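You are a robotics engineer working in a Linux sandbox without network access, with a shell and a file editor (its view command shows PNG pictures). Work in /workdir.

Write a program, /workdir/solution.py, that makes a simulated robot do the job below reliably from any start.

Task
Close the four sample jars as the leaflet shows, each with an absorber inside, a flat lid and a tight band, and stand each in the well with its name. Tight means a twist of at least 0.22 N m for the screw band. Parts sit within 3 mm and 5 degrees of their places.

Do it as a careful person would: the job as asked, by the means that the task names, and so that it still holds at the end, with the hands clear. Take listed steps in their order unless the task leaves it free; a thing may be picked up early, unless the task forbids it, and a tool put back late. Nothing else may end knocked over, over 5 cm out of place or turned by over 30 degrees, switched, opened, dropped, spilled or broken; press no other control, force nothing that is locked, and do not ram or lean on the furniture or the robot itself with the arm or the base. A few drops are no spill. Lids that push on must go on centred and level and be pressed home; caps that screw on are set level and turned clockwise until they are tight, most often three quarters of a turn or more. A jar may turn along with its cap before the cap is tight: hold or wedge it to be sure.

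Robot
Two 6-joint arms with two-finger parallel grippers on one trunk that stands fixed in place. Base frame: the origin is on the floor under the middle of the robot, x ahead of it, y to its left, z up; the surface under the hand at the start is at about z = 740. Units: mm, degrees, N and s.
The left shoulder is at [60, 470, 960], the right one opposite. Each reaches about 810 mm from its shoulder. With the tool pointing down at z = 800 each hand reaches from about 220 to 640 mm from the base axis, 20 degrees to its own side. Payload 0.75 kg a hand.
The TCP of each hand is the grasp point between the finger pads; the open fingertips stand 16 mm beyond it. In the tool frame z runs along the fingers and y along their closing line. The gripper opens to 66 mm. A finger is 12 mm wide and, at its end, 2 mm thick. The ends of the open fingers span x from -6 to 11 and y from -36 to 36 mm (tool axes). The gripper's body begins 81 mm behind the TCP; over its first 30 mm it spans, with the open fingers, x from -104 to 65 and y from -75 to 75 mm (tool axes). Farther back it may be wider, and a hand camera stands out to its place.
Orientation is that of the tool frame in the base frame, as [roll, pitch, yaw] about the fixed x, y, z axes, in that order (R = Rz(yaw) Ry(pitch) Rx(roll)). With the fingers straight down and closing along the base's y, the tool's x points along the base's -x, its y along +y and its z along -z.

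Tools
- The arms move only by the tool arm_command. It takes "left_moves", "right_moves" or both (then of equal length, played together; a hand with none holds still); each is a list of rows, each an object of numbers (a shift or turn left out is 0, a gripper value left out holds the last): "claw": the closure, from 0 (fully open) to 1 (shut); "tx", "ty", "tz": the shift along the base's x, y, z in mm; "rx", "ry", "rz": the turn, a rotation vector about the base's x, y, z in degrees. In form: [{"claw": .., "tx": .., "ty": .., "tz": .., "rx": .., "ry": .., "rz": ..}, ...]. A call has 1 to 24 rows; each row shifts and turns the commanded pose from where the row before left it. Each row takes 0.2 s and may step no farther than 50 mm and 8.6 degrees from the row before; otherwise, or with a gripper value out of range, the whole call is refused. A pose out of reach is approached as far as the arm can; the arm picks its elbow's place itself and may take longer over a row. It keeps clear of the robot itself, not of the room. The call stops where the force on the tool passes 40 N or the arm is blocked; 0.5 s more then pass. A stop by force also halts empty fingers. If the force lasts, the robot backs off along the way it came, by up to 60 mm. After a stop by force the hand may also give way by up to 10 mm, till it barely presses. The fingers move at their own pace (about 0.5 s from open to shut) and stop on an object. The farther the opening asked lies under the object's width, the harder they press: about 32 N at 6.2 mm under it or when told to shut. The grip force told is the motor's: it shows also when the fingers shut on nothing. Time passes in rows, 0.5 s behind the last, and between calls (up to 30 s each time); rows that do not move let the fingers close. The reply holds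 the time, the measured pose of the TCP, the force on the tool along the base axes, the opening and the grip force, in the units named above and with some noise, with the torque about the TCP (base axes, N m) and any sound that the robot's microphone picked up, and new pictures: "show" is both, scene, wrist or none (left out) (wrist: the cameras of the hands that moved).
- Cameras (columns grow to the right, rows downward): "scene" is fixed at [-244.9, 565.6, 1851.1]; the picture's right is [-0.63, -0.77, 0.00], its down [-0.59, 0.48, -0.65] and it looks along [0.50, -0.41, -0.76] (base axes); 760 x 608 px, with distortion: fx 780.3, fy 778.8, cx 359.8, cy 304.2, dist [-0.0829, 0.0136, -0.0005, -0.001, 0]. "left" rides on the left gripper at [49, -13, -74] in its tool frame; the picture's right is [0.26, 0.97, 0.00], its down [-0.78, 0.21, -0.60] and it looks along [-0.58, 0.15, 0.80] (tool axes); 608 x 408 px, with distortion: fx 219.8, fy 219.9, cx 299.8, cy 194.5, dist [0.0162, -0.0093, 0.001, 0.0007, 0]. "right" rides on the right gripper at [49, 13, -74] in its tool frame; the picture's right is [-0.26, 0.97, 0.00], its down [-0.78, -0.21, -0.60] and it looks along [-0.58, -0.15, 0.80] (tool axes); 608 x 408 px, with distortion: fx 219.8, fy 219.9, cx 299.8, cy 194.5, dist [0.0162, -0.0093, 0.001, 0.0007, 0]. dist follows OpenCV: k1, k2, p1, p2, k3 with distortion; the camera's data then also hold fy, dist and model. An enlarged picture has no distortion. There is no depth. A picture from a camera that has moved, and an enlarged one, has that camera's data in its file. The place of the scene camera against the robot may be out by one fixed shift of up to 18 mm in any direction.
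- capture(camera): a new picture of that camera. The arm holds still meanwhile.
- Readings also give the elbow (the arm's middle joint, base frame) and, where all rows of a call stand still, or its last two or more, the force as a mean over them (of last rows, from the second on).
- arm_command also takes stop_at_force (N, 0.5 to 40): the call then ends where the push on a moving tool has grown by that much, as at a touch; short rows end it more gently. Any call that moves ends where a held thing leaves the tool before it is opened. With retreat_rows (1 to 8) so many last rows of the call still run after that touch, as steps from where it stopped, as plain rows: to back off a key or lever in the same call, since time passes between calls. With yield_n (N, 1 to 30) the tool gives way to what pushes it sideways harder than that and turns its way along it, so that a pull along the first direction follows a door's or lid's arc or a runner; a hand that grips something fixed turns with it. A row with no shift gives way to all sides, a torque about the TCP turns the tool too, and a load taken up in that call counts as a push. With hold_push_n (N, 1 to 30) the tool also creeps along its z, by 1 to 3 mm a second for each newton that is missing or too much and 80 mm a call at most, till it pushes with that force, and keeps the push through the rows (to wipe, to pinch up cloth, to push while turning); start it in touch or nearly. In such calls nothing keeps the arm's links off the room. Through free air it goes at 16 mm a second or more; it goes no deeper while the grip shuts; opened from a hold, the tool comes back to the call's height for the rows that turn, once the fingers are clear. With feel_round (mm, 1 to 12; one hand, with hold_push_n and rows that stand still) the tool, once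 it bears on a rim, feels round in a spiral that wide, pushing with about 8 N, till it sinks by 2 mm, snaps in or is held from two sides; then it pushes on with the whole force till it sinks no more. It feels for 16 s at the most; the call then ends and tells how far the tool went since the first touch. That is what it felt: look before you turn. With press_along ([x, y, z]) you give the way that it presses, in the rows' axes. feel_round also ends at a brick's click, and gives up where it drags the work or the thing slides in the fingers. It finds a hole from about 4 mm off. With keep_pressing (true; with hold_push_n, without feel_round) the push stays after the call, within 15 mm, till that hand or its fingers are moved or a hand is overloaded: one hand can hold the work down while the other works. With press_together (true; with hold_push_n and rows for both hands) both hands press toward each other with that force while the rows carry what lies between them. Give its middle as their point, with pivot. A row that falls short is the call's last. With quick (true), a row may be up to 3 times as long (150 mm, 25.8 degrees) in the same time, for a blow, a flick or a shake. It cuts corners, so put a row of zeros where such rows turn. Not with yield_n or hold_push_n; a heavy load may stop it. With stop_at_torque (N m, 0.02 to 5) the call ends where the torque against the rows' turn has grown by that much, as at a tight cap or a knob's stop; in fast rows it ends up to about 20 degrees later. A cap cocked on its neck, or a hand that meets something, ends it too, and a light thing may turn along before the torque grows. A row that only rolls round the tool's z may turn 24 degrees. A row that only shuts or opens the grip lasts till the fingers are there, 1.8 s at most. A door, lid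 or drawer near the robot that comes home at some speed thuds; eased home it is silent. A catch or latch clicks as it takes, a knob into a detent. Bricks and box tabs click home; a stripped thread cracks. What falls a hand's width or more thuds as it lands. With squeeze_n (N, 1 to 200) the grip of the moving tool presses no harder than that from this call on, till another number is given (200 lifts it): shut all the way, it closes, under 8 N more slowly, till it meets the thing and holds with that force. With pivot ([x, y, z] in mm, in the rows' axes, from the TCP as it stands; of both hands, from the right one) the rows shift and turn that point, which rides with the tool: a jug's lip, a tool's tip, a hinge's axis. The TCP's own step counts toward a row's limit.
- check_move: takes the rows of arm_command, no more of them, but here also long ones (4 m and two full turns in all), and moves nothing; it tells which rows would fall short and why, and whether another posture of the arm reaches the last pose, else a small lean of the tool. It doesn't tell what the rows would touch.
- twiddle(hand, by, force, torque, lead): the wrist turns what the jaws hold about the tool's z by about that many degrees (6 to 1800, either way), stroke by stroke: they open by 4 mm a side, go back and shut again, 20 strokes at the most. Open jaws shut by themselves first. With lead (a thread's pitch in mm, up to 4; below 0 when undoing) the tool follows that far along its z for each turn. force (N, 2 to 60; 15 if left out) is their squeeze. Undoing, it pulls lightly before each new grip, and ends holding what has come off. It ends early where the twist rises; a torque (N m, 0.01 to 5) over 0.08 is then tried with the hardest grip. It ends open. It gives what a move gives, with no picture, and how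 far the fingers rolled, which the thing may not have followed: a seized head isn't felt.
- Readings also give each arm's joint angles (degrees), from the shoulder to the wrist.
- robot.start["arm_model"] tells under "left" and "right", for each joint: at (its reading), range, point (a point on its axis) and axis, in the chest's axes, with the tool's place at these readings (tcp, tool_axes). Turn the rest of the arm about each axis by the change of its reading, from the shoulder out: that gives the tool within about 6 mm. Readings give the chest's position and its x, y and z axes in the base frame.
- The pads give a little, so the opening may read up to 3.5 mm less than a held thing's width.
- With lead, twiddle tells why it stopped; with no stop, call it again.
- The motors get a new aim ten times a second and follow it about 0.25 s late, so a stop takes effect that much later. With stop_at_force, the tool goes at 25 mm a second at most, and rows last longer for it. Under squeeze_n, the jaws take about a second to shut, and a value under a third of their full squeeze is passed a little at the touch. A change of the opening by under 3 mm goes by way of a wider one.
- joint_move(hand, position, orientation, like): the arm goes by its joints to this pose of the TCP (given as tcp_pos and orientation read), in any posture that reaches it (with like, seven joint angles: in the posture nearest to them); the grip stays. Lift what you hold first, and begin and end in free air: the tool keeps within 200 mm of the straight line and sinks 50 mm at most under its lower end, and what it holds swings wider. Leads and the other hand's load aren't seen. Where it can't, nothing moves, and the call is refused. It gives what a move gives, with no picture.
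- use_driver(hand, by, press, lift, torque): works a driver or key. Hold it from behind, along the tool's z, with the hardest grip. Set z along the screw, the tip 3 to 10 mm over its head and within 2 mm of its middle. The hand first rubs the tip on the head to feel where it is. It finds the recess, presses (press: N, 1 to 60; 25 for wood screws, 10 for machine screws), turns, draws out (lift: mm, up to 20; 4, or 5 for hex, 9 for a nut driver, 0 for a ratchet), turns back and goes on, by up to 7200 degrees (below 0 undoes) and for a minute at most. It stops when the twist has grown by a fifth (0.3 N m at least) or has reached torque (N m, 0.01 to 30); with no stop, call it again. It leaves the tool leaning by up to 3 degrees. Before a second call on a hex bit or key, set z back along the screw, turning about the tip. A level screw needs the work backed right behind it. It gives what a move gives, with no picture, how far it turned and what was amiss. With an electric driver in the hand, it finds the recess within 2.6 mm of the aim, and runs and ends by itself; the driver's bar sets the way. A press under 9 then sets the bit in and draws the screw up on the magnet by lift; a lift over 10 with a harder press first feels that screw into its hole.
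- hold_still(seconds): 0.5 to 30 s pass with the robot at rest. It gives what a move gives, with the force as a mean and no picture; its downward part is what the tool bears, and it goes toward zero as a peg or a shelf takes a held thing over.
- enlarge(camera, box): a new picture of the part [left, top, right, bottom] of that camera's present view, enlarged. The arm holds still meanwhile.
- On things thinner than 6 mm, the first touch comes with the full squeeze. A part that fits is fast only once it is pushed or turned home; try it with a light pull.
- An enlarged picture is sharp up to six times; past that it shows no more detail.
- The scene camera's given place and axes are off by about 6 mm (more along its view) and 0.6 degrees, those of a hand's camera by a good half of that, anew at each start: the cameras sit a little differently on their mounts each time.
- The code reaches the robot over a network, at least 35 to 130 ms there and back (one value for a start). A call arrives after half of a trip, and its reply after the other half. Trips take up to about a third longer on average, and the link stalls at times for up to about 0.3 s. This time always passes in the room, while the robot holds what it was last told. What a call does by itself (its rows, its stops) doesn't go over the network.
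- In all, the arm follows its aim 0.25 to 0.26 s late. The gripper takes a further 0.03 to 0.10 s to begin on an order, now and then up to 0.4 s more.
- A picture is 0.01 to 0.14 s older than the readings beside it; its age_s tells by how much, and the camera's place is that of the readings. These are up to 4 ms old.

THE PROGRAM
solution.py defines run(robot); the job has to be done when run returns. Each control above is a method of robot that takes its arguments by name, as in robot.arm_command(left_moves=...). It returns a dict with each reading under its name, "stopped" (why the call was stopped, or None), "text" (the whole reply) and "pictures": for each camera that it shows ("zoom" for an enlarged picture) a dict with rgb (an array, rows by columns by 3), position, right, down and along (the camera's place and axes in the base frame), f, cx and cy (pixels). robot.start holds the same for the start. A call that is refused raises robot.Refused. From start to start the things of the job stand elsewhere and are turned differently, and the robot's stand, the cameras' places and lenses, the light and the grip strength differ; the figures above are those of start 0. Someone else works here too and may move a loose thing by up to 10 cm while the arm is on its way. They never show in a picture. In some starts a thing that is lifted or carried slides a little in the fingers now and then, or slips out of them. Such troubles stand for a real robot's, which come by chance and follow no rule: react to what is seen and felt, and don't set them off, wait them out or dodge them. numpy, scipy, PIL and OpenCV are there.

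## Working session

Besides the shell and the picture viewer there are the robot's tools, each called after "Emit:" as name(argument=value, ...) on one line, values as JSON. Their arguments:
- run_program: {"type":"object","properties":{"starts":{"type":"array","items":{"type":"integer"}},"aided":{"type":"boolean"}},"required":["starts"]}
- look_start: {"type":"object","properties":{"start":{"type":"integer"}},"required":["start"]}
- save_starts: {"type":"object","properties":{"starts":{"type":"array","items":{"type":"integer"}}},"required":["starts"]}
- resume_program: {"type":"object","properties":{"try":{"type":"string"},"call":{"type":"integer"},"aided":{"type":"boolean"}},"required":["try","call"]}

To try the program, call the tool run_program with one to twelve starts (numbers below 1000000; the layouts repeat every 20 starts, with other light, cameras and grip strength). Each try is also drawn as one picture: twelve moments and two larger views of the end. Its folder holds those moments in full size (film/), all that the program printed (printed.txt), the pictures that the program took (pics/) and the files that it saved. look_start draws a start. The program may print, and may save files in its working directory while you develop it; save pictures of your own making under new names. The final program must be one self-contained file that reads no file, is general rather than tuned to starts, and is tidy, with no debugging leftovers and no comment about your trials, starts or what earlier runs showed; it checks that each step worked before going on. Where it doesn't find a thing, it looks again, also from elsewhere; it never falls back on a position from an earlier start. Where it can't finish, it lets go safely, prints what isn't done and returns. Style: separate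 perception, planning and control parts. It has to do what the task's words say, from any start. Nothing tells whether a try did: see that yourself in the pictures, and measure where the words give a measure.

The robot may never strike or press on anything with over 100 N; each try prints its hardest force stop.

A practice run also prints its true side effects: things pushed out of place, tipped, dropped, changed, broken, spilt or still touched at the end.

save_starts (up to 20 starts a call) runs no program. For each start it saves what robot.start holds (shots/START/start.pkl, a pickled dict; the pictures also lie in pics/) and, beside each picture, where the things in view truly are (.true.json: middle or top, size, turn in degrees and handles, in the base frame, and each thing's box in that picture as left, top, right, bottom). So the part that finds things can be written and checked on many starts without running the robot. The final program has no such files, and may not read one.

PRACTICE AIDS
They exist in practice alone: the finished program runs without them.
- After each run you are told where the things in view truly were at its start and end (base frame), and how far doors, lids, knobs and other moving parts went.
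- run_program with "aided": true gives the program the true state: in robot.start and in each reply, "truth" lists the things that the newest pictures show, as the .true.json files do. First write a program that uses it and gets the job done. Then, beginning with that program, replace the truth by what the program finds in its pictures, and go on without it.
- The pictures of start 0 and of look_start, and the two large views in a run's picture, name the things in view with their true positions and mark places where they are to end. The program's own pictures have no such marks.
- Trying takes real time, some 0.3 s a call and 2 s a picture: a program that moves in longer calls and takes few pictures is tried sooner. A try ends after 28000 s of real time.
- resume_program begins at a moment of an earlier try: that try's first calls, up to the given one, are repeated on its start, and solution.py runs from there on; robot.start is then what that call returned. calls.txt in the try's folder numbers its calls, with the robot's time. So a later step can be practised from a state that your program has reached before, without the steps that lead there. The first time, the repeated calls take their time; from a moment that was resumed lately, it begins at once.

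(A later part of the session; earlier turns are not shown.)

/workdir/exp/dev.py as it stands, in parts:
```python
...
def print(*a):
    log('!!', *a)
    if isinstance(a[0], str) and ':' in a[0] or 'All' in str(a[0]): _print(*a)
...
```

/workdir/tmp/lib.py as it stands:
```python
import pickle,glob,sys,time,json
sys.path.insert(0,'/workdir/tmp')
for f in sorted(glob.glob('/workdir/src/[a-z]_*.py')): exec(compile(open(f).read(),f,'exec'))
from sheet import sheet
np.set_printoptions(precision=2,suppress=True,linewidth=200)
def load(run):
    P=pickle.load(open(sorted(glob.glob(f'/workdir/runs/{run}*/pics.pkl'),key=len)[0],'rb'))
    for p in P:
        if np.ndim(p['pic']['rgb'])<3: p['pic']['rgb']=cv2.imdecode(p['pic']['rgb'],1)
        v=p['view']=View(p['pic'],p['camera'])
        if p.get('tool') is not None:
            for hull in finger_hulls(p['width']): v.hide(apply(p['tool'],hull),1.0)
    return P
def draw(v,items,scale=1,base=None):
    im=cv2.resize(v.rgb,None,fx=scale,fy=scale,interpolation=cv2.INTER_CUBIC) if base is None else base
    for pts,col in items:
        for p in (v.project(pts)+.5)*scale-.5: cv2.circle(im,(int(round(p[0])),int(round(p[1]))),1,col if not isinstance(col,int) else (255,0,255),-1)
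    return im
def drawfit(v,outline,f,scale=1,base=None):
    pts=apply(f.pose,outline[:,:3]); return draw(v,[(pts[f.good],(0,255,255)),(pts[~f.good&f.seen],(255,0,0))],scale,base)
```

```bash
cd /workdir; cat src/a_geometry.py exp/dev.py exp/e22.py mk.sh tmp/ed.py
```

```text
"""Close four sample jars as the leaflet shows and leave each in the well with its name.

Parts of the program:
  geometry     poses and the arm's kinematic chain
  perception   finds things in pictures and fits their outlines
  calibration  learns each arm's joint offsets and camera mount from views of the holder
  planning     chooses grasps, viewpoints and a place for the holder
  control      moves an arm against its joint friction
  job          the leaflet's steps, each with its check

Units: mm, degrees, N. Poses are 4 x 4 matrices.
"""
import math
from collections import namedtuple

import cv2
import numpy as np
from scipy.optimize import least_squares

# ======================================================================== geometry

UP = np.array([0.0, 0.0, 1.0])
HANDS = ("left", "right")


def norm(v):
    return math.hypot(*v)


def unit(v):
    return np.asarray(v, float) / max(norm(v), 1e-12)


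def cross(a, b):
    return np.array([a[1] * b[2] - a[2] * b[1], a[2] * b[0] - a[0] * b[2], a[0] * b[1] - a[1] * b[0]])


def rot(vector):
    """Rotation matrix of a rotation vector."""
    return cv2.Rodrigues(np.radians(np.asarray(vector, float)))[0]


def rotvec(R):
    """Rotation vector of a rotation matrix (under a half turn)."""
    v = 0.5 * np.array([R[2, 1] - R[1, 2], R[0, 2] - R[2, 0], R[1, 0] - R[0, 1]])
    return unit(v) * np.degrees(np.arctan2(norm(v), 0.5 * (np.trace(R) - 1)))


def rot_z(angle):
    return rot([0, 0, angle])


def rot_between(a, b):
    """The smallest rotation that takes direction a to direction b."""
    return rot(unit(cross(a, b)) * angle_between(a, b))


def angle_between(a, b):
    return math.degrees(math.atan2(norm(cross(a, b)), np.dot(a, b)))


def angle_about(axis, a, b):
    """The turn about axis that takes a to b."""
    a, b = a - axis * (a @ axis), b - axis * (b @ axis)
    return math.degrees(math.atan2(cross(a, b) @ axis, a @ b))


def azimuth(v):
    return math.degrees(math.atan2(v[1], v[0]))


def wrap(angle):
    return (angle + 180.0) % 360.0 - 180.0


def orthonormal(M):
    u, _, vt = np.linalg.svd(np.asarray(M, float))
    return u @ vt


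def pose(position=(0, 0, 0), R=np.eye(3)):
    T = np.eye(4)
    T[:3, :3], T[:3, 3] = R, position
    return T


def inv(T):
    return pose(-T[:3, :3].T @ T[:3, 3], T[:3, :3].T)


def apply(T, points):
    return np.asarray(points, float) @ T[:3, :3].T + T[:3, 3]


def shifted(T, shift):
    return pose(T[:3, 3] + shift, T[:3, :3])


def from_rpy(angles):
    return rot_z(angles[2]) @ rot([0, angles[1], 0]) @ rot([angles[0], 0, 0])


def to_rpy(R):
    return np.degrees([np.arctan2(R[2, 1], R[2, 2]), -np.arcsin(R[2, 0]), np.arctan2(R[1, 0], R[0, 0])])


def tool_axes(heading, lean=0.0):
    """Fingers down, then leant so that they point toward heading; the closing line stays level."""
    return rot_z(heading) @ rot([0, -lean, 0]) @ np.diag([-1.0, 1.0, -1.0])


class Chain:
    """The six turning joints of one arm, as the robot describes them."""

    JOINTS = [0, 1, 3, 4, 5, 6]

    def __init__(self, start, hand):
        model = start["arm_model"][hand]
        chest = pose(start["chest position"], orthonormal(np.transpose(start["chest axes"])))
        self.home = np.array(model["at"])[self.JOINTS]
        self.limits = np.array(model["range"])[self.JOINTS]
        self.points = apply(chest, model["point"])[self.JOINTS]
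        self.axes = np.array([unit(chest[:3, :3] @ a) for a in np.array(model["axis"])[self.JOINTS]])
        self.tool = chest @ pose(model["tcp"], orthonormal(np.transpose(model["tool_axes"])))
        self.shoulder, self.elbow, self.wrist = self.points[[1, 2, 4]]
        self.wrist_in_tool = apply(inv(self.tool), self.wrist)
        self.upper, self.fore = norm(self.elbow - self.shoulder), norm(self.wrist - self.elbow)

    def link(self, joint, turn):
        R = rot(self.axes[joint] * turn)
        return pose(self.points[joint] - R @ self.points[joint], R)

    def forward(self, q):
        T = np.eye(4)
        for joint, turn in enumerate(q - self.home):
            T = T @ self.link(joint, turn)
        return T @ self.tool

    def span(self, T):
        """Distance from the shoulder to the wrist for the tool pose T."""
        return norm(apply(T, self.wrist_in_tool) - self.shoulder)

    def inverse(self, T):
        """Joint angles for T with the elbow up and the wrist bent down."""
        return self.solve(T @ inv(self.forward(self.solve(T))) @ T)

    def solve(self, T):
        """The same in closed form, for axes that meet exactly."""
        axes, d = self.axes, np.zeros(6)
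        wrist = apply(T, self.wrist_in_tool) - self.shoulder
        d[0] = angle_about(axes[0], self.wrist - self.shoulder, wrist)
        bend = (wrist @ wrist - self.upper ** 2 - self.fore ** 2) / (2 * self.upper * self.fore)
        d[2] = np.degrees(np.arccos(np.clip(bend, -1, 1)))
        d[2] -= angle_about(axes[2], self.elbow - self.shoulder, self.wrist - self.elbow)
        d[1] = angle_about(axes[1], apply(self.link(2, d[2]), self.wrist) - self.shoulder,
                           rot(-axes[0] * d[0]) @ wrist)
        arm = rot(axes[0] * d[0]) @ rot(axes[1] * d[1]) @ rot(axes[2] * d[2])
        rest = arm.T @ T[:3, :3] @ self.tool[:3, :3].T
        along = self.tool[:3, 2]
        forearm = unit(self.wrist - self.elbow)
        d[4] = angle_between(forearm, rest @ along) - angle_about(axes[4], forearm, along)
        d[3] = angle_about(axes[3], rot(axes[4] * d[4]) @ along, rest @ along)
        spin = (rot(axes[3] * d[3]) @ rot(axes[4] * d[4])).T @ rest
        d[5] = angle_about(axes[5], axes[4], spin @ axes[4])
        return wrap(self.home + d)


# ---------------------------------------------------------------- development hooks (not in the final file)
import sys, pickle, time, traceback, inspect, io
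np.set_printoptions(precision=2, suppress=True, linewidth=220)
_OUT = open('o.txt', 'w', buffering=1); _PICS = []; _T0 = time.time(); _LAST = {'n': 0}
_print = print
def log(*a): _print(*a, file=_OUT)
def print(*a):
    log('!!', *a)
    if isinstance(a[0], str) and ':' in a[0] or 'All' in str(a[0]): _print(*a)
def _where(): return '/'.join(f.function for f in inspect.stack(0)[2:9][::-1] if f.function not in ('attempt', 'w', 'work', 'run', '_run', 'look', '<module>', 'main', '_a', '_l', '<lambda>'))
def _truth(r):
    t = r.get('truth'); return [] if t is None else (t if isinstance(t, list) else t['things'])
def _near(kind, p):
    c = [k for k in _LAST.get('truth', []) if k['name'].endswith(kind)]
    k = min(c, key=lambda k: norm(np.array(k['centre'][:2]) - p[:2]), default=None)
    return k and (k['centre'], k['yaw'], k['tilt'])
_look = Arm.look
def _l(self, target=None, half=None):
    v = _look(self, target, half); _LAST['truth'] = _truth(_LAST['reply']); pic = dict(next(iter(_LAST['reply']['pictures'].values())))
    pic['rgb'] = cv2.imencode('.jpg', np.asarray(pic['rgb']), [1, 96, cv2.IMWRITE_JPEG_SAMPLING_FACTOR, cv2.IMWRITE_JPEG_SAMPLING_FACTOR_444])[1]
    _PICS.append(dict(tag=_where(), hand=self.hand, pic=pic, camera=v.camera, tool=self.pose, width=self.width, q=self.q, truth=_LAST['truth'], target=target, held=self.held and (self.held.kind, self.held.pose, self.held.name)))
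    log(f'pic {len(_PICS) - 1} t={self.reply["t"]:.0f} call={_LAST.get("n")}', _PICS[-1]['tag']); return v
Arm.look = _l
_read = Arm.read
def _r(self, reply):
    _read(self, reply)
    extra = [l for l in reply['text'].split('\n') if not l.startswith(('left_', 'right_', 'chest', 't:')) and l.strip() and 'picture' not in l and 'truth' not in l and 'camera' not in l and 'joints allow' not in l and 'so far' not in l] if _LAST['n'] > 0 else []
    if extra: log('   text', _LAST['n'], ' | '.join(extra)[:300])
    if np.abs(self.force).max() > 34: log('   force', _LAST['n'], self.force, _where())
Arm.read = _r
def _show(t): return t and (t.kind, t.name, t.position.round(1), 'tilt', round(t.tilt, 1), 'q', round(float(t.quality), 2))
def _wrap(owner, name, after):
    f = getattr(owner, name) if owner else globals()[name]
    def w(*a, **k):
        r = f(*a, **k); after(r, *a, **k); return r
    w.__name__ = name
    setattr(owner, name, w) if owner else globals().__setitem__(name, w)
def _h(arm): return arm.held and arm.held.at(arm.pose @ arm.held.pose)
_wrap(None, 'find_near', lambda r, v, kind, p, *a, **k: log('  near', _show(r), 'TRUE', _near(kind, p)))
_wrap(None, 'find_seated', lambda r, v, kind, p, *a, **k: r and log('  seated', _show(r), 'TRUE', _near(kind, p)))
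_wrap(None, 'refit', lambda r, v, t, *a, **k: log('  refit', _show(r), 'moved', r and (r.position - t.position).round(1), 'TRUE', _near(t.kind, t.position)))
_wrap(Job, 'check_hold', lambda r, s, arm, *a: log('  held', _show(_h(arm)), 'in tool', arm.held.position, 'w', arm.width))
_wrap(Scout, 'refit_holder', lambda r, s, *a: log('  holder', r and (r.position.round(1), round(azimuth(r.pose[:3, 0]), 1), r.count, round(r.support, 2)), 'TRUE', _near('holder', s.holder[:3, 3])))
_wrap(Scout, 'calibrate', lambda r, s: log('cal', [b.errors for b in s.bodies.values()], s.holder[:3, 3]))
_wrap(Scout, 'survey', lambda r, s, *a: log('survey', *['\n    ' + str(_show(t)) for t in sorted(s.loose, key=lambda t: t.kind)]))
_wrap(Arm, 'grip', lambda r, a, w, **k: log('  grip', w, '->', r, 'at', a.pose[:3, 3], 'lean', round(angle_between(a.pose[:3, 2], -UP)), 'F', a.force, 'q', a.q.round()))
_wrap(Arm, 'trim', lambda r, a, p, g, *x, **k: log('    trim', apply(a.pose, p) - g, 'F', a.force))
_wrap(Arm, 'sink', lambda r, a, p, g, *x: log('  sink', r, apply(a.pose, p) - g))
_wrap(Arm, 'feel_round', lambda r, a, *x: log('  FEEL', a.pose[:3, 3]))
def _tr(a, kind):
    _LAST['truth'] = _truth(_LAST['reply']); r = _near(kind, a.pose[:3, 3]); return r and (r[0][2], r[1])
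_wrap(Arm, 'screw', lambda r, a, *x: log('    screw', x, r, 'q5', a.q[5].round(), a.pose[:3, 3].round(1), 'F', a.force.round(), 'M', a.torque[2], 'w', a.width, _tr(a, 'band'), _tr(a, 'jar')))
_let_go = Job.let_go
def _lg(self, arm):
    h = _h(arm); _LAST['truth'] = _truth(_LAST['reply']); under = {'lid': 'jar', 'band': 'lid'}.get(h.kind)
    a, b = _near(h.kind, h.position), under and _near(under, h.position)
    log('  RELEASE', arm.hand, h.kind, h.position.round(2).tolist(), 'tilt', round(h.tilt, 1), 'TRUE', a, b, a and b and (np.array(a[0]) - b[0]).tolist())
    if _PICS: _PICS[-1]['release'] = dict(tool=arm.pose, held=h.pose, kind=h.kind, truth=_LAST['truth'], holder=self.scout.holder)
    _let_go(self, arm)
Job.let_go = _lg
_attempt = Job.attempt
class _Proxy:
    def __init__(s, r): s._r = r; s.start = r.start; s.Refused = r.Refused
    def __getattr__(s, name):
        def call(**k):
            _LAST['n'] += 1; _LAST['reply'] = getattr(s._r, name)(**k); return _LAST['reply']
        return call
_run = run
def run(robot):
    try: _run(_Proxy(robot))
    except Exception: log(traceback.format_exc()); _print('CRASH', traceback.format_exc()[-400:])
    finally: pickle.dump(_PICS, open('pics.pkl', 'wb')); log('end real', round(time.time() - _T0), 'cpu', round(time.process_time()), 'calls', _LAST.get('n'), 'pics', len(_PICS))
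_wrap(None, 'fit_thing', lambda r, v, g, *a: sys._getframe(2).f_code.co_name == 'lay_on' and log('  hoverlid', _show(r), 'moved', (r.position - g.position).round(2)))
def _a(self, step, *a, **k):
    log('=====', step.__name__, [x for x in a if isinstance(x, str)], 'call', _LAST.get('n'), 'real', round(time.time() - _T0), 'cpu', round(time.process_time()))
    return _attempt(self, step, *a, **k)
Job.attempt = _a

def _run(robot):
    st = pickle.load(open('/workdir/shots/103/start.pkl', 'rb')); now = robot.start
    robot.start = dict(st); job = Job(robot); s = job.scout; robot.start = now
    E = [[-0.14,0.06,-0.23,0.5,-0.4,0.26,2.32,-1.76,-0.48,-0.07,-0.31,0.], [0.03,0.02,0.07,-0.27,-0.7,0.04,-0.71,2.46,5.98,0.05,-0.56,-0.01]]
    for h, e in zip(HANDS, E): s.bodies[h].set(np.array(e)); s.arms[h].read(now)
    s.holder = s.home = pose([373.8, 73.4, 766.6], rot_z(-11.6)); s.active = 'left'; arm = s.arms['left']
    def tr():
        _LAST['truth'] = _truth(_LAST['reply']); return _near('band', arm.pose[:3, 3]), _near('jar', arm.pose[:3, 3]), _near('holder', arm.pose[:3, 3])
    def take(name, spin=-135):
        band = s.examine(arm, name, ['band']); arm.grip(OPEN)
        R = tool_axes(bearing(arm.body, band.position)) @ rot_z(spin)
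        arm.travel(pose(band.position + 29 * UP, R), s.relief())
        band = refit(arm.look(band.position, 45.0), band, (3, 3, 3), 0.3)
        arm.approach(pose(band.position + 5.5 * UP, R), within=0.6, tall=0.8); arm.grip(0.0, squeeze_n=200)
        return band
    def leave():
        arm.grip(OPEN); arm.aim_known = False; arm.rise(40.0)
    def turn(label, angle, step, **k):
        q0, t0 = arm.q[5], arm.reply['t']; rows = int(angle / step); log('X before', label, 'z', arm.pose[2, 3].round(1), 'F', arm.force, 'M', arm.torque, tr())
        try: arm.send([arm.aim @ pose(R=rot_z(angle * j / rows)) for j in range(1, rows + 1)], **k); r = 'through'
        except Setback as e: r = str(e)
        log('X after ', label, r[:90], '| rolled %.0f in %.1fs' % (q0 - arm.q[5], arm.reply['t'] - t0), 'z', arm.pose[2, 3].round(1), 'F', arm.force, 'M', arm.torque, tr())
    def tilt(band, deg, depth):
        foot = pose(np.r_[arm.aim[:2, 3], arm.aim[2, 3] - 62]); ax = arm.pose[:3, 0] * [1, 1, 0]
        arm.send([shifted(foot @ pose(R=rot(unit(ax) * deg * j / 6)) @ inv(foot) @ arm.aim, -depth * UP * j / 6) for j in range(1, 7)], rest=1)
    for n, name in enumerate(['beet', 'spinach', 'pumpkin', 'tomato']):
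        band = take(name); arm.press(8)
        turn('free', 280, 11.7 if n % 2 else 8, stop_at_torque=0.12)
        if arm.aim_known: arm.press(-10)
        leave()
        band = take(name)
        if n == 0:
            arm.press(10); turn('second', 200, 8, stop_at_torque=0.12); leave()
            for M in (0.2, 0.25, 0.3):
                take(name, -45); arm.press(22); turn(f'press22 {M}', 60, 4, stop_at_torque=M); leave()
        if n == 1:
            turn('second push', 190, 8, stop_at_torque=0.25, hold_push_n=12); leave()
            for N, M in ((12, 0.25), (18, 0.25), (18, 0.3)):
                take(name, -45); turn(f'hold{N} {M}', 60, 4, stop_at_torque=M, hold_push_n=N); leave()
        if n == 2:
            arm.press(10); turn('second', 200, 8, stop_at_torque=0.12); leave()
            for deg, depth, M in ((8, 10, 0.3), (12, 10, 0.3), (-12, 14, 0.35)):
                take(name, -45); tilt(band, deg, depth); turn(f'tilt{deg} {depth} {M}', 40, 4, stop_at_torque=M); leave()
        if n == 3:
            arm.press(10); turn('second', 200, 8, stop_at_torque=0.12); leave()
            for side, depth, M in ((10, 12, 0.3), (16, 12, 0.3), (-16, 16, 0.35)):
                take(name, -15); way = unit(arm.pose[:3, 0] * [1, 1, 0]) * side - depth * UP
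                arm.send([shifted(arm.aim, way * j / 5) for j in range(1, 6)], rest=1); turn(f'side{side} {depth} {M}', 40, 4, stop_at_torque=M); leave()
    s.examine(arm, 'tomato', ['band'])
#!/bin/bash
# ./mk.sh -> final file; ./mk.sh dev [more] -> with development hooks
cd /workdir; cat src/[a-g]_*.py > solution.py; for e in "$@"; do cat exp/$e.py >> solution.py; done; python -c "import ast;ast.parse(open('solution.py').read())"; python -m pyflakes solution.py 2>/dev/null | head
def edit(p,*pairs):
    p='/workdir/'+p; s=open(p).read()
    for a,b in pairs:
        if isinstance(a,tuple):
            i=s.index(a[0]); j=s.index(a[1],i) if a[1] else len(s); s=s[:i]+b+s[j:]
        else:
            assert s.count(a)==1,(p,a,s.count(a)); s=s.replace(a,b)
    open(p,'w').write(s)
```

```bash
cd /workdir; ls runs | tail -20; ls runs/035_start113; grep -h "grip " runs/035_start1{05,10,13,16,19,09,08}/o.txt | python3 -c "
import sys,re,numpy as np
q=[]
for l in sys.stdin:
    m=re.search(r'q \[(.*)\]',l)
    if m: q.append([float(x) for x in m.group(1).split()])
q=np.array(q);print(len(q));print(np.percentile(q,[0,1,5,50,95,99,100],axis=0))"; grep -h "text" runs/035_start114/o.txt | cut -c1-260 | grep -v "torque grew" | head -12; cat tmp/h.py tmp/t31.py
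```

```text
032_start108
034_start103
035_start105
035_start109
035_start110
035_start111
035_start112
035_start113
035_start114
035_start115
035_start116
035_start117
035_start118
035_start119
036_start109
036_start110
036_start119
037_start109
038_start109
038_start119
calls.txt
film
film.png
o.txt
pics
pics.pkl
printed.txt
solution.py
449
[[ -17.      5.     30.    -57.     24.   -166.  ]
 [  -7.52   12.48   41.    -48.12   26.48 -149.  ]
 [   4.     23.     49.4   -30.6    31.   -127.6 ]
 [  45.     39.     81.     -1.     54.      5.  ]
 [  65.     59.    108.6    27.6    84.    137.  ]
 [  68.     60.    130.     51.    107.52  138.  ]
 [  70.     65.    136.     59.    112.    144.  ]]
   text 168 the left tool went since the first touch: [-0.7, 0.0, -0.5]
   text 698 right hand out of reach, approached as far as the arm can: row 4 (row 4: joint 6 at its end (1 is at the shoulder); short by 8.0 mm and 0.0 degrees)
   text 700 right hand out of reach, approached as far as the arm can: row 16 (row 16: joint 6 at its end (1 is at the shoulder); short by 6.0 mm and 0.0 degrees)
   text 773 right hand out of reach, approached as far as the arm can: row 6 (row 6: the arm is stretched; short by 4.0 mm and 2.0 degrees)
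   text 778 right hand out of reach, approached as far as the arm can: row 3 (row 3: the arm is stretched; short by 8.0 mm and 3.0 degrees) | stopped in row 4 (right hand): the force on the tool passed its limit at 40 N (the readings are from after the stop); 
   text 780 right hand out of reach, approached as far as the arm can: row 3 (row 3: the arm is stretched; short by 6.0 mm and 0.0 degrees) | stopped in row 4 (right hand): the force on the tool passed its limit at 40 N (the readings are from after the stop); 
   text 782 right hand out of reach, approached as far as the arm can: row 3 (row 3: the arm is stretched; short by 5.0 mm and 0.0 degrees) | stopped in row 3 (right hand): the force on the tool passed its limit at 40 N (the readings are from after the stop); 
   text 784 right hand out of reach, approached as far as the arm can: row 3 (row 3: the arm is stretched; short by 4.0 mm and 0.0 degrees) | stopped in row 4 (right hand): the force on the tool passed its limit at 40 N (the readings are from after the stop); 
   text 794 right hand out of reach, approached as far as the arm can: row 5 (row 5: joint 6 at its end (1 is at the shoulder); short by 9.0 mm and 1.0 degrees)
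   text 796 right hand out of reach, approached as far as the arm can: row 10 (row 10: joint 6 at its end (1 is at the shoulder); short by 5.0 mm and 0.0 degrees)
from lib import *
import re,os
class Fake:
    Refused=Exception
def scout_of(run):
    P=load(run); n=int(run.split('start')[1]); c=[f for f in (f'/workdir/shots/{n}/start.pkl',f'/workdir/shots/{n%20}/start.pkl') if os.path.exists(f)]
    r=Fake(); r.start=pickle.load(open(c[0],'rb')); s=Scout(r)
    t=open(f'/workdir/runs/{run}/o.txt').read(); m=re.search(r'^cal (.*)$',t,re.M)[1]
    E=[np.array(x.replace(',',' ').split(),float) for x in re.findall(r'\[([-\d., e]+)\]',m)]
    for h,e in zip(HANDS,E): s.bodies[h].set(e)
    V=[p['view'] for p in P if p['tag'].endswith('survey')][:9]
    cal=[p for p in P if p['tag'].endswith('calibrate')][-1]
    f=find_holder(V[0],E[2],40) or find_holder(V[1],E[2],40); s.holder=s.home=pose(np.r_[f.position[:2],766],rot_z(azimuth(f.pose[:3,0])))
    for v in V: s.table.add(v)
    s.table.read(s.holder)
    for v in V: s.take_in(v)
    return s,P,E
def show(t): return (t.kind,t.name,t.position.round(1).tolist(),'tilt',round(t.tilt,1),'toward',round(azimuth(t.axis)),'q',round(float(t.quality),2))
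from h import *
for run,kind,hand,p,Hp in (('035_start111','jar','left',(661,365),(396,65,109)),('035_start117','jar','left',(678,423),(371,77,-86)),('035_start114','band','right',(345,-388),(393,83,-97))):
    s,P,E=scout_of(run); s.holder=pose((Hp[0],Hp[1],766),rot_z(Hp[2]))
    t=min([t for t in s.loose if t.kind==kind],key=lambda t:t.apart(np.array(p))); print(run,show(t))
    goal=s.seat(t.name or 'beet',kind)+RELEASE[kind]*UP; body=s.bodies[hand]; relief=s.relief([t.position,goal]); print('  goal',goal,'plan',plan_grasp(body,relief,t,goal)[0])
    H=hand_points(66)
    for lean in range(-56,57,8):
        held=t.at(inv(grasp_pose(t,180,lean))@t.pose); later=plan_release(body,relief,held,goal)[0]; o=[]
        for heading in range(0,360,15):
            T=grasp_pose(t,heading,lean); pts=apply(T,H); back=hover_height(t)*t.axis
            o.append((round(relief.crowding(np.vstack([pts,pts+back/2,pts+back]))+strain(body,T)+strain(body,shifted(T,back)),1),round(body.chain.span(T)),round(body.chain.span(shifted(T,back))),round(relief.crowding(pts),1),round(T[2,1],2),body.joints(T).round().tolist()))
        print('  lean',lean,'later',round(later,1),min(o,key=lambda o:(o[0]+(o[4]/.3)**2,o[1])))grep: runs/035_start108/o.txt: No such file or directory
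```

```bash
cd /workdir; for s in 105 110 113; do echo == $s; awk '/===== tighten/{p=1} /===== return_holder/{p=0} p' runs/035_start$s/o.txt | grep -E "=====|refit|screw|holder \(" | cut -c1-190 | head -48; done | sed 's/np.float64//g; s/array//g' | grep -v "^pic" | head -90; cat src/b_ztable.py | head -60; grep -n "WELLS\s*=\|HOLDER_SIZE\s*=\|TIP_Z\s*=\|PAD_X" src/b_perception.py
```

```text
== 105
===== tighten ['spinach'] call 782 real 1882 cpu 59
  holder (([363.3,  79.7, 766. ]), -81.5, 145, (0.87)) TRUE ([359.0, 76.0, 753.0], -82.0, 0)
  refit ('band', None, ([420.2,  43.1, 816.4]), 'tilt', 0.0, 'q', 0.96) moved [-1.5  1.7 -0.4] TRUE ([417.0, 37.0, 809.0], -133.0, 0)
    screw (280.0, 8.0, 11.0, 0.15) False q5 -148.0 [421.7  42.  818.1] F [ 0. -0. 17.] M 0.07 w 57.0 (806.0, -51.0) (779.0, 158.0)
  refit ('band', None, ([421. ,  44. , 813.2]), 'tilt', 0.2, 'q', 0.95) moved [ 0.8  0.9 -3.2] TRUE ([417.0, 38.0, 806.0], -53.0, 0)
    screw (280.0, 8.0, 11.0, 0.15) True q5 33.0 [422.3  41.9 817.3] F [-1.  2.  1.] M -0.13 w 57.5 (805.0, -151.0) (779.0, 149.0)
  refit ('band', None, ([420.5,  42.8, 812.2]), 'tilt', 0.4, 'q', 0.93) moved [-0.5 -1.2 -1. ] TRUE ([417.0, 37.0, 805.0], -151.0, 0)
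    screw (72.0, 4.0, 18.0, 0.27) True q5 118.0 [421.7  40.8 815. ] F [-2.  1.  3.] M -0.05 w 57.1 (805.0, -160.0) (779.0, 141.0)
  refit ('band', None, ([421.4,  43.3, 812.3]), 'tilt', 0.4, 'q', 0.93) moved [0.9 0.5 0.1] TRUE ([418.0, 37.0, 805.0], -160.0, 0)
===== tighten ['beet'] call 830 real 1966 cpu 59
  holder (([363.4,  78.2, 765.9]), -81.5, 218, (0.79)) TRUE ([359.0, 76.0, 753.0], -82.0, 0)
  refit ('band', None, ([334.7,  30.6, 816.2]), 'tilt', 0.1, 'q', 0.98) moved [-0.7  2.3 -0.3] TRUE ([418.0, 37.0, 805.0], -160.0, 0)
    screw (280.0, 8.0, 11.0, 0.15) False q5 -148.0 [334.6  27.9 819.5] F [-9. 13. 15.] M 0.13 w 57.8 (805.0, -160.0) (779.0, -21.0)
  refit ('band', None, ([334.5,  30.7, 813.4]), 'tilt', 0.3, 'q', 0.95) moved [-0.2  0.1 -2.8] TRUE ([418.0, 37.0, 805.0], -160.0, 0)
    screw (280.0, 8.0, 11.0, 0.15) True q5 24.0 [335.6  27.2 818.5] F [-0.  2. -1.] M -0.08 w 57.4 (805.0, -160.0) (779.0, -35.0)
  refit ('band', None, ([334.3,  28.4, 812.2]), 'tilt', 0.3, 'q', 0.95) moved [-0.2 -2.2 -1.2] TRUE ([418.0, 37.0, 805.0], -160.0, 0)
    screw (72.0, 4.0, 18.0, 0.27) True q5 121.0 [334.8  27.  817.5] F [-1.  2.  2.] M -0.15 w 57.5 (805.0, -160.0) (779.0, -42.0)
  refit ('band', None, ([334.5,  29.1, 812.3]), 'tilt', 0.3, 'q', 0.96) moved [0.1 0.7 0.2] TRUE ([418.0, 37.0, 805.0], -160.0, 0)
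===== tighten ['tomato'] call 893 real 2077 cpu 61
  holder (([362.9,  79. , 766. ]), -81.3, 180, (0.65)) TRUE ([359.0, 76.0, 753.0], -82.0, 0)
  refit ('band', None, ([406.2, 133.7, 816.2]), 'tilt', 0.1, 'q', 0.97) moved [-1.3  1.5 -0.5] TRUE ([404.0, 128.0, 809.0], 72.0, 0)
    screw (280.0, 8.0, 11.0, 0.15) False q5 -148.0 [407.8 132.9 818. ] F [-5.  6. 15.] M 0.09 w 57.5 (806.0, 154.0) (779.0, 167.0)
  refit ('band', None, ([407.4, 134. , 813.1]), 'tilt', 0.3, 'q', 0.99) moved [ 1.1  0.3 -3.1] TRUE ([405.0, 128.0, 806.0], 153.0, 0)
    screw (280.0, 8.0, 11.0, 0.15) True q5 31.0 [407.9 132.9 817.2] F [ 7. -6.  2.] M -0.21 w 57.4 (805.0, 52.0) (779.0, 163.0)
  refit ('band', None, ([407.3, 133.7, 812.1]), 'tilt', 0.2, 'q', 0.97) moved [-0.1 -0.3 -1. ] TRUE ([405.0, 128.0, 805.0], 52.0, 0)
    screw (72.0, 4.0, 18.0, 0.27) True q5 101.0 [402.9 123.3 806.2] F [ 1. -2.  3.] M -0.1 w 54.5 (805.0, 43.0) (779.0, 155.0)
  refit ('band', None, ([407.2, 134.3, 812.1]), 'tilt', 0.2, 'q', 0.94) moved [-0.1  0.6 -0. ] TRUE ([405.0, 129.0, 805.0], 43.0, 0)
===== tighten ['pumpkin'] call 952 real 2178 cpu 62
  holder (([363. ,  78.7, 767.9]), -81.4, 252, (0.68)) TRUE ([359.0, 76.0, 753.0], -82.0, 0)
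  refit ('band', None, ([319.9, 119.5, 815.8]), 'tilt', 0.1, 'q', 0.98) moved [-0.8  2.1 -0.6] TRUE ([317.0, 115.0, 809.0], 170.0, 0)
    screw (280.0, 8.0, 11.0, 0.15) False q5 -148.0 [320.3 119.  816.4] F [-3.  3. 17.] M 0.14 w 57.6 (806.0, -111.0) (779.0, -127.0)
  refit ('band', None, ([319.8, 121.3, 812.7]), 'tilt', 0.0, 'q', 0.98) moved [-0.1  1.8 -3.1] TRUE ([317.0, 117.0, 806.0], -114.0, 0)
    screw (72.0, 4.0, 18.0, 0.27) False q5 60.0 [321.5 119.  815.4] F [-8. 11. 18.] M 0.03 w 57.3 (805.0, 177.0) (779.0, -134.0)
  refit ('band', None, ([319.1, 120.8, 812.2]), 'tilt', 0.1, 'q', 0.99) moved [-0.7 -0.5 -0.6] TRUE ([317.0, 116.0, 805.0], 175.0, 0)
    screw (72.0, 4.0, 20.0, 0.27) True q5 94.0 [319.6 116.9 806.5] F [-3.  2.  1.] M -0.15 w 56.6 (805.0, 149.0) (779.0, -140.0)
  refit ('band', None, ([320. , 120.4, 811.8]), 'tilt', 0.0, 'q', 0.96) moved [ 0.9 -0.4 -0.3] TRUE ([317.0, 116.0, 805.0], 148.0, 0)
== 110
===== tighten ['beet'] call 909 real 2129 cpu 70
  holder (([372.7,  72.8, 766.8]), -6.2, 170, (0.89)) TRUE ([371.0, 73.0, 753.0], -6.0, 0)
  refit ('band', None, ([413.9,  31.3, 816.2]), 'tilt', 0.1, 'q', 0.97) moved [-0.7 -1.   0.2] TRUE ([413.0, 33.0, 809.0], 129.0, 0)
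    screw (280.0, 8.0, 11.0, 0.15) True q5 -113.0 [412.4  29.5 806.5] F [-0.  1. -0.] M -0.09 w 57.0 (807.0, -121.0) (779.0, 108.0)
  refit ('band', None, ([414.5,  31.1, 813.6]), 'tilt', 0.1, 'q', 0.97) moved [ 0.5 -0.2 -2.7] TRUE ([413.0, 32.0, 807.0], -121.0, 0)
    screw (72.0, 4.0, 18.0, 0.27) True q5 90.0 [410.3  26.2 801.2] F [-1.  1.  1.] M -0.18 w 54.2 (806.0, -176.0) (779.0, 101.0)
  refit ('band', None, ([415. ,  30.6, 813. ]), 'tilt', 0.1, 'q', 0.99) moved [ 0.5 -0.5 -0.5] TRUE ([414.0, 32.0, 806.0], -176.0, 0)
===== tighten ['spinach'] call 945 real 2199 cpu 71
  holder (([373.2,  71.9, 766.2]), -6.1, 143, (0.89)) TRUE ([372.0, 72.0, 753.0], -6.0, 0)
  refit ('band', None, ([424.1, 118.6, 816.1]), 'tilt', 0.1, 'q', 0.97) moved [-0.7 -0.7  0.1] TRUE ([423.0, 120.0, 809.0], 5.0, 0)
    screw (280.0, 8.0, 11.0, 0.15) False q5 -142.0 [426.9 117.7 815.3] F [-8.  8. 11.] M 0.0 w 57.4 (806.0, 91.0) (779.0, -45.0)
  refit ('band', None, ([425.5, 118.3, 813.1]), 'tilt', 0.1, 'q', 0.99) moved [ 1.3 -0.3 -3.1] TRUE ([424.0, 119.0, 806.0], 90.0, 0)
    screw (280.0, 8.0, 11.0, 0.15) True q5 42.0 [425.3 117.8 815.7] F [ 2. -2.  2.] M -0.06 w 58.0 (805.0, -7.0) (779.0, -47.0)
  refit ('band', None, ([425.1, 117. , 812.1]), 'tilt', 0.1, 'q', 0.97) moved [-0.4 -1.3 -1. ] TRUE ([424.0, 118.0, 805.0], -7.0, 0)
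    screw (72.0, 4.0, 18.0, 0.27) True q5 106.0 [417.7 104.8 798.7] F [ 2. -4. -0.] M -0.14 w 51.7 (805.0, -20.0) (779.0, -59.0)
  refit ('band', None, ([425.3, 118.5, 812. ]), 'tilt', 0.2, 'q', 0.99) moved [ 0.1  1.5 -0.1] TRUE ([424.0, 120.0, 805.0], -21.0, 0)
===== tighten ['tomato'] call 1004 real 2306 cpu 72
  holder (([373.6,  71.6, 766.5]), -6.3, 225, (0.72)) TRUE ([372.0, 72.0, 753.0], -6.0, 0)
  refit ('band', None, ([333.3, 126.9, 816.1]), 'tilt', 0.1, 'q', 0.98) moved [-0.8 -0.8  0.2] TRUE ([332.0, 128.0, 809.0], 35.0, 0)
    screw (280.0, 8.0, 11.0, 0.15) False q5 -143.0 [334.8 127.1 817.5] F [-0.  4. 16.] M 0.02 w 57.3 (806.0, 109.0) (779.0, 56.0)
  refit ('band', None, ([334.1, 127.1, 813.2]), 'tilt', 0.2, 'q', 0.98) moved [ 0.7  0.2 -3. ] TRUE ([333.0, 128.0, 806.0], 109.0, 0)
    screw (280.0, 8.0, 11.0, 0.15) True q5 47.0 [332.4 127.1 815.2] F [-3.  3.  0.] M -0.12 w 57.2 (806.0, 25.0) (780.0, 58.0)
  refit ('band', None, ([333.2, 126.8, 811.8]), 'tilt', 0.2, 'q', 0.99) moved [-0.9 -0.3 -1.4] TRUE ([332.0, 128.0, 805.0], 25.0, 0)
    screw (72.0, 4.0, 18.0, 0.27) False q5 102.0 [325.1 117.2 789.7] F [-3.  3. -0.] M -0.11 w 51.3 (805.0, 10.0) (779.0, 43.0)
  refit ('band', None, ([335.7, 128.8, 812. ]), 'tilt', 0.1, 'q', 0.99) moved [2.5 2.  0.1] TRUE ([335.0, 130.0, 805.0], 9.0, 0)
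    screw (72.0, 4.0, 20.0, 0.27) True q5 112.0 [331.  120.1 803.6] F [-6.  6. -1.] M -0.08 w 54.5 (805.0, -3.0) (779.0, 31.0)
  refit ('band', None, ([336. , 128.5, 811.8]), 'tilt', 0.2, 'q', 0.98) moved [ 0.3 -0.3 -0.1] TRUE ([335.0, 129.0, 805.0], -3.0, 0)
== 113
===== tighten ['spinach'] call 761 real 1829 cpu 57
  holder (([365.1,  79.8, 766.2]), -83.0, 142, (0.89)) TRUE ([367.0, 79.0, 753.0], -84.0, 0)
  refit ('band', None, ([424.5,  41.2, 816.5]), 'tilt', 0.3, 'q', 0.99) moved [ 1.   0.4 -0.1] TRUE ([424.0, 39.0, 809.0], 95.0, 0)
    screw (280.0, 8.0, 11.0, 0.15) False q5 -143.0 [424.6  37.9 819.4] F [-11.  13.  13.] M 0.04 w 56.7 (806.0, 175.0) (779.0, -113.0)
  refit ('band', None, ([426. ,  38.5, 813.6]), 'tilt', 0.4, 'q', 0.97) moved [ 1.5 -2.7 -2.9] TRUE ([426.0, 37.0, 806.0], 175.0, 0)
    screw (280.0, 8.0, 11.0, 0.15) True q5 44.0 [425.3  37.4 818.4] F [-9. 10. -1.] M -0.06 w 57.8 (805.0, 82.0) (779.0, -113.0)
  refit ('band', None, ([426.1,  37.9, 812.7]), 'tilt', 0.4, 'q', 0.97) moved [ 0.1 -0.6 -0.9] TRUE ([426.0, 36.0, 805.0], 83.0, 0)
    screw (72.0, 4.0, 18.0, 0.27) True q5 113.0 [424.8  30.4 808.7] F [-6.  6. -0.] M -0.1 w 57.2 (805.0, 73.0) (779.0, -122.0)
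  refit ('band', None, ([428.9,  36.7, 812.7]), 'tilt', 0.5, 'q', 0.97) moved [ 2.9 -1.3  0. ] TRUE ([428.0, 35.0, 805.0], 73.0, 0)
===== tighten ['beet'] call 826 real 1943 cpu 58
  holder (([369.9,  77. , 766.1]), -83.9, 234, (0.83)) TRUE ([371.0, 76.0, 753.0], -84.0, 0)
  refit ('band', None, ([339.1,  27.1, 817.1]), 'tilt', 0.3, 'q', 0.99) moved [ 0.5 -0.1  0.1] TRUE ([428.0, 35.0, 805.0], 73.0, 0)
    screw (280.0, 8.0, 11.0, 0.15) False q5 -142.0 [338.7  26.  817.4] F [-1.  1. 15.] M 0.08 w 58.1 (805.0, 73.0) (779.0, 176.0)
  refit ('band', None, ([340.2,  28. , 814.1]), 'tilt', 0.4, 'q', 0.97) moved [ 1.1  0.8 -2.9] TRUE ([428.0, 35.0, 805.0], 73.0, 0)
    screw (280.0, 8.0, 11.0, 0.15) True q5 37.0 [340.   25.1 820.6] F [-4.  5.  1.] M -0.07 w 57.0 (805.0, 73.0) (780.0, 166.0)
  refit ('band', None, ([339.9,  26.7, 813.1]), 'tilt', 0.4, 'q', 0.97) moved [-0.3 -1.3 -1.1] TRUE ([428.0, 35.0, 805.0], 73.0, 0)
    screw (72.0, 4.0, 18.0, 0.27) True q5 118.0 [338.9  23.7 811.3] F [-1. -0.  0.] M -0.1 w 57.1 (805.0, 73.0) (779.0, 161.0)
  refit ('band', None, ([340.9,  27.4, 813. ]), 'tilt', 0.4, 'q', 0.98) moved [ 1.   0.7 -0.1] TRUE ([429.0, 35.0, 805.0], 73.0, 0)
===== tighten ['tomato'] call 881 real 2039 cpu 59
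  holder (([370.2,  76.6, 766.5]), -83.9, 183, (0.7)) TRUE ([371.0, 76.0, 753.0], -84.0, 0)
  refit ('band', None, ([418.6, 129.4, 816. ]), 'tilt', 0.2, 'q', 0.97) moved [ 0.9  0.4 -0.3] TRUE ([419.0, 127.0, 809.0], -48.0, 0)
    screw (280.0, 8.0, 11.0, 0.15) False q5 -143.0 [417.9 127.1 817.7] F [-8.  8. 15.] M 0.09 w 57.4 (806.0, 31.0) (779.0, 86.0)
  refit ('band', None, ([419.2, 128.2, 813. ]), 'tilt', 0.3, 'q', 0.97) moved [ 0.6 -1.2 -3. ] TRUE ([419.0, 126.0, 806.0], 30.0, 0)
    screw (72.0, 4.0, 18.0, 0.27) False q5 65.0 [418.8 127.1 816. ] F [-12.  10.  22.] M 0.13 w 57.5 (805.0, -39.0) (779.0, 86.0)


class Table:
    """The table from above, pieced together from pictures: its wood, its boards and the leaflet."""

    CELL, CORNER = 2.0, np.array([100.0, -700.0])

    def __init__(self):
        self.xy = self.CORNER + self.CELL * np.moveaxis(np.indices((420, 740)), 0, -1)
        self.colours = np.zeros(self.xy.shape[:2] + (3,), np.float32)
        self.steepness = np.zeros(self.xy.shape[:2])
        self.wood = self.boards = np.zeros(self.xy.shape[:2], bool)
        self.heights = np.where(self.xy[..., 0] < 205, PLATFORM_Z, TABLE_Z).astype(np.float32)

    def cells(self, points):
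        index = np.rint((np.asarray(points)[..., :2] - self.CORNER) / self.CELL).astype(int)
        return tuple(np.moveaxis(np.clip(index, 0, np.array(self.heights.shape) - 1), -1, 0))

    def hull(self, points):
        """The cells under the convex hull of some points."""
        mask = np.zeros(self.heights.shape, np.uint8)
        return cv2.fillConvexPoly(mask, cv2.convexHull(np.stack(self.cells(points)[::-1], -1).astype(np.int32)), 1) > 0

    def disc(self, radius):
        return disc(radius, self.CELL)

    def add(self, view):
        points = np.dstack([self.xy, np.full(self.heights.shape, BOARD_Z)])
        pixels, sight = view.project(points), view.camera[:3, 3] - points
        steepness = sight[..., 2] / np.linalg.norm(sight, axis=2) * view.shows(pixels) * (view.local(points)[..., 2] > 10)
        better = steepness > 0.9 * self.steepness
        self.colours[better], self.steepness[better] = view.sample(view.log, pixels)[better], steepness[better]

    def read(self, holder):
        """Tell wood, boards and leaflet apart. The leaflet leans back behind the holder's first place."""
        seen, tint, light = self.steepness > 0.5, chroma(self.colours), self.colours.mean(2)
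        warmth, middle = tint.sum(2), seen & (np.abs(self.xy - (480, 50)) < (200, 640)).all(2)
        wood_warmth = np.percentile(warmth[middle], 65)
        self.wood = seen & (np.abs(warmth - wood_warmth) < 0.25) & like(self.colours, WOOD_TINT, 0.3)
        white = seen & (warmth < wood_warmth - 0.28) & like(self.colours, WHITE_TINT, 0.3)
        white &= light > np.median(light[middle & self.wood]) - 0.3
        count, patches = cv2.connectedComponents(cv2.morphologyEx(white.astype(np.uint8), cv2.MORPH_OPEN, self.disc(9)))
        self.boards = np.zeros_like(white)
        for patch in (self.xy[patches == label] for label in range(1, count)):
            x, y = patch.mean(0) - holder[:2, 3]
            if len(patch) * self.CELL ** 2 > 20000 and -190 < x < 130 and abs(y) < 480:
                self.boards |= self.hull(cv2.boxPoints(cv2.minAreaRect(patch.astype(np.float32))))
        beside = cv2.dilate(self.boards.astype(np.uint8), self.disc(12)) > 0
        ahead, aside = np.moveaxis(self.xy - holder[:2, 3], -1, 0)
        paper = white & ~beside & (ahead > 105) & (np.abs(aside) < 330)
        paper = cv2.morphologyEx(paper.astype(np.uint8), cv2.MORPH_OPEN, self.disc(4))
        behind = np.maximum.accumulate(cv2.dilate(paper, self.disc(14)), 0).cumsum(0) * self.CELL
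        self.heights = np.maximum.reduce([np.where(self.xy[..., 0] < 205, PLATFORM_Z, TABLE_Z), self.boards * BOARD_Z,
                                          np.minimum(TABLE_Z + 1.8 * behind, 1010)]).astype(np.float32)
6:HOLDER_SIZE = (180.0, 190.0, 26.0)
8:WELLS = {"tomato": (-46.0, 52.0), "spinach": (46.0, 52.0), "pumpkin": (-46.0, -36.0), "beet": (46.0, -36.0)}
13:TIP_Z, PAD_X = 16.0, 3.5  # the fingertips' ends and the pads' middle, in the tool frame
```

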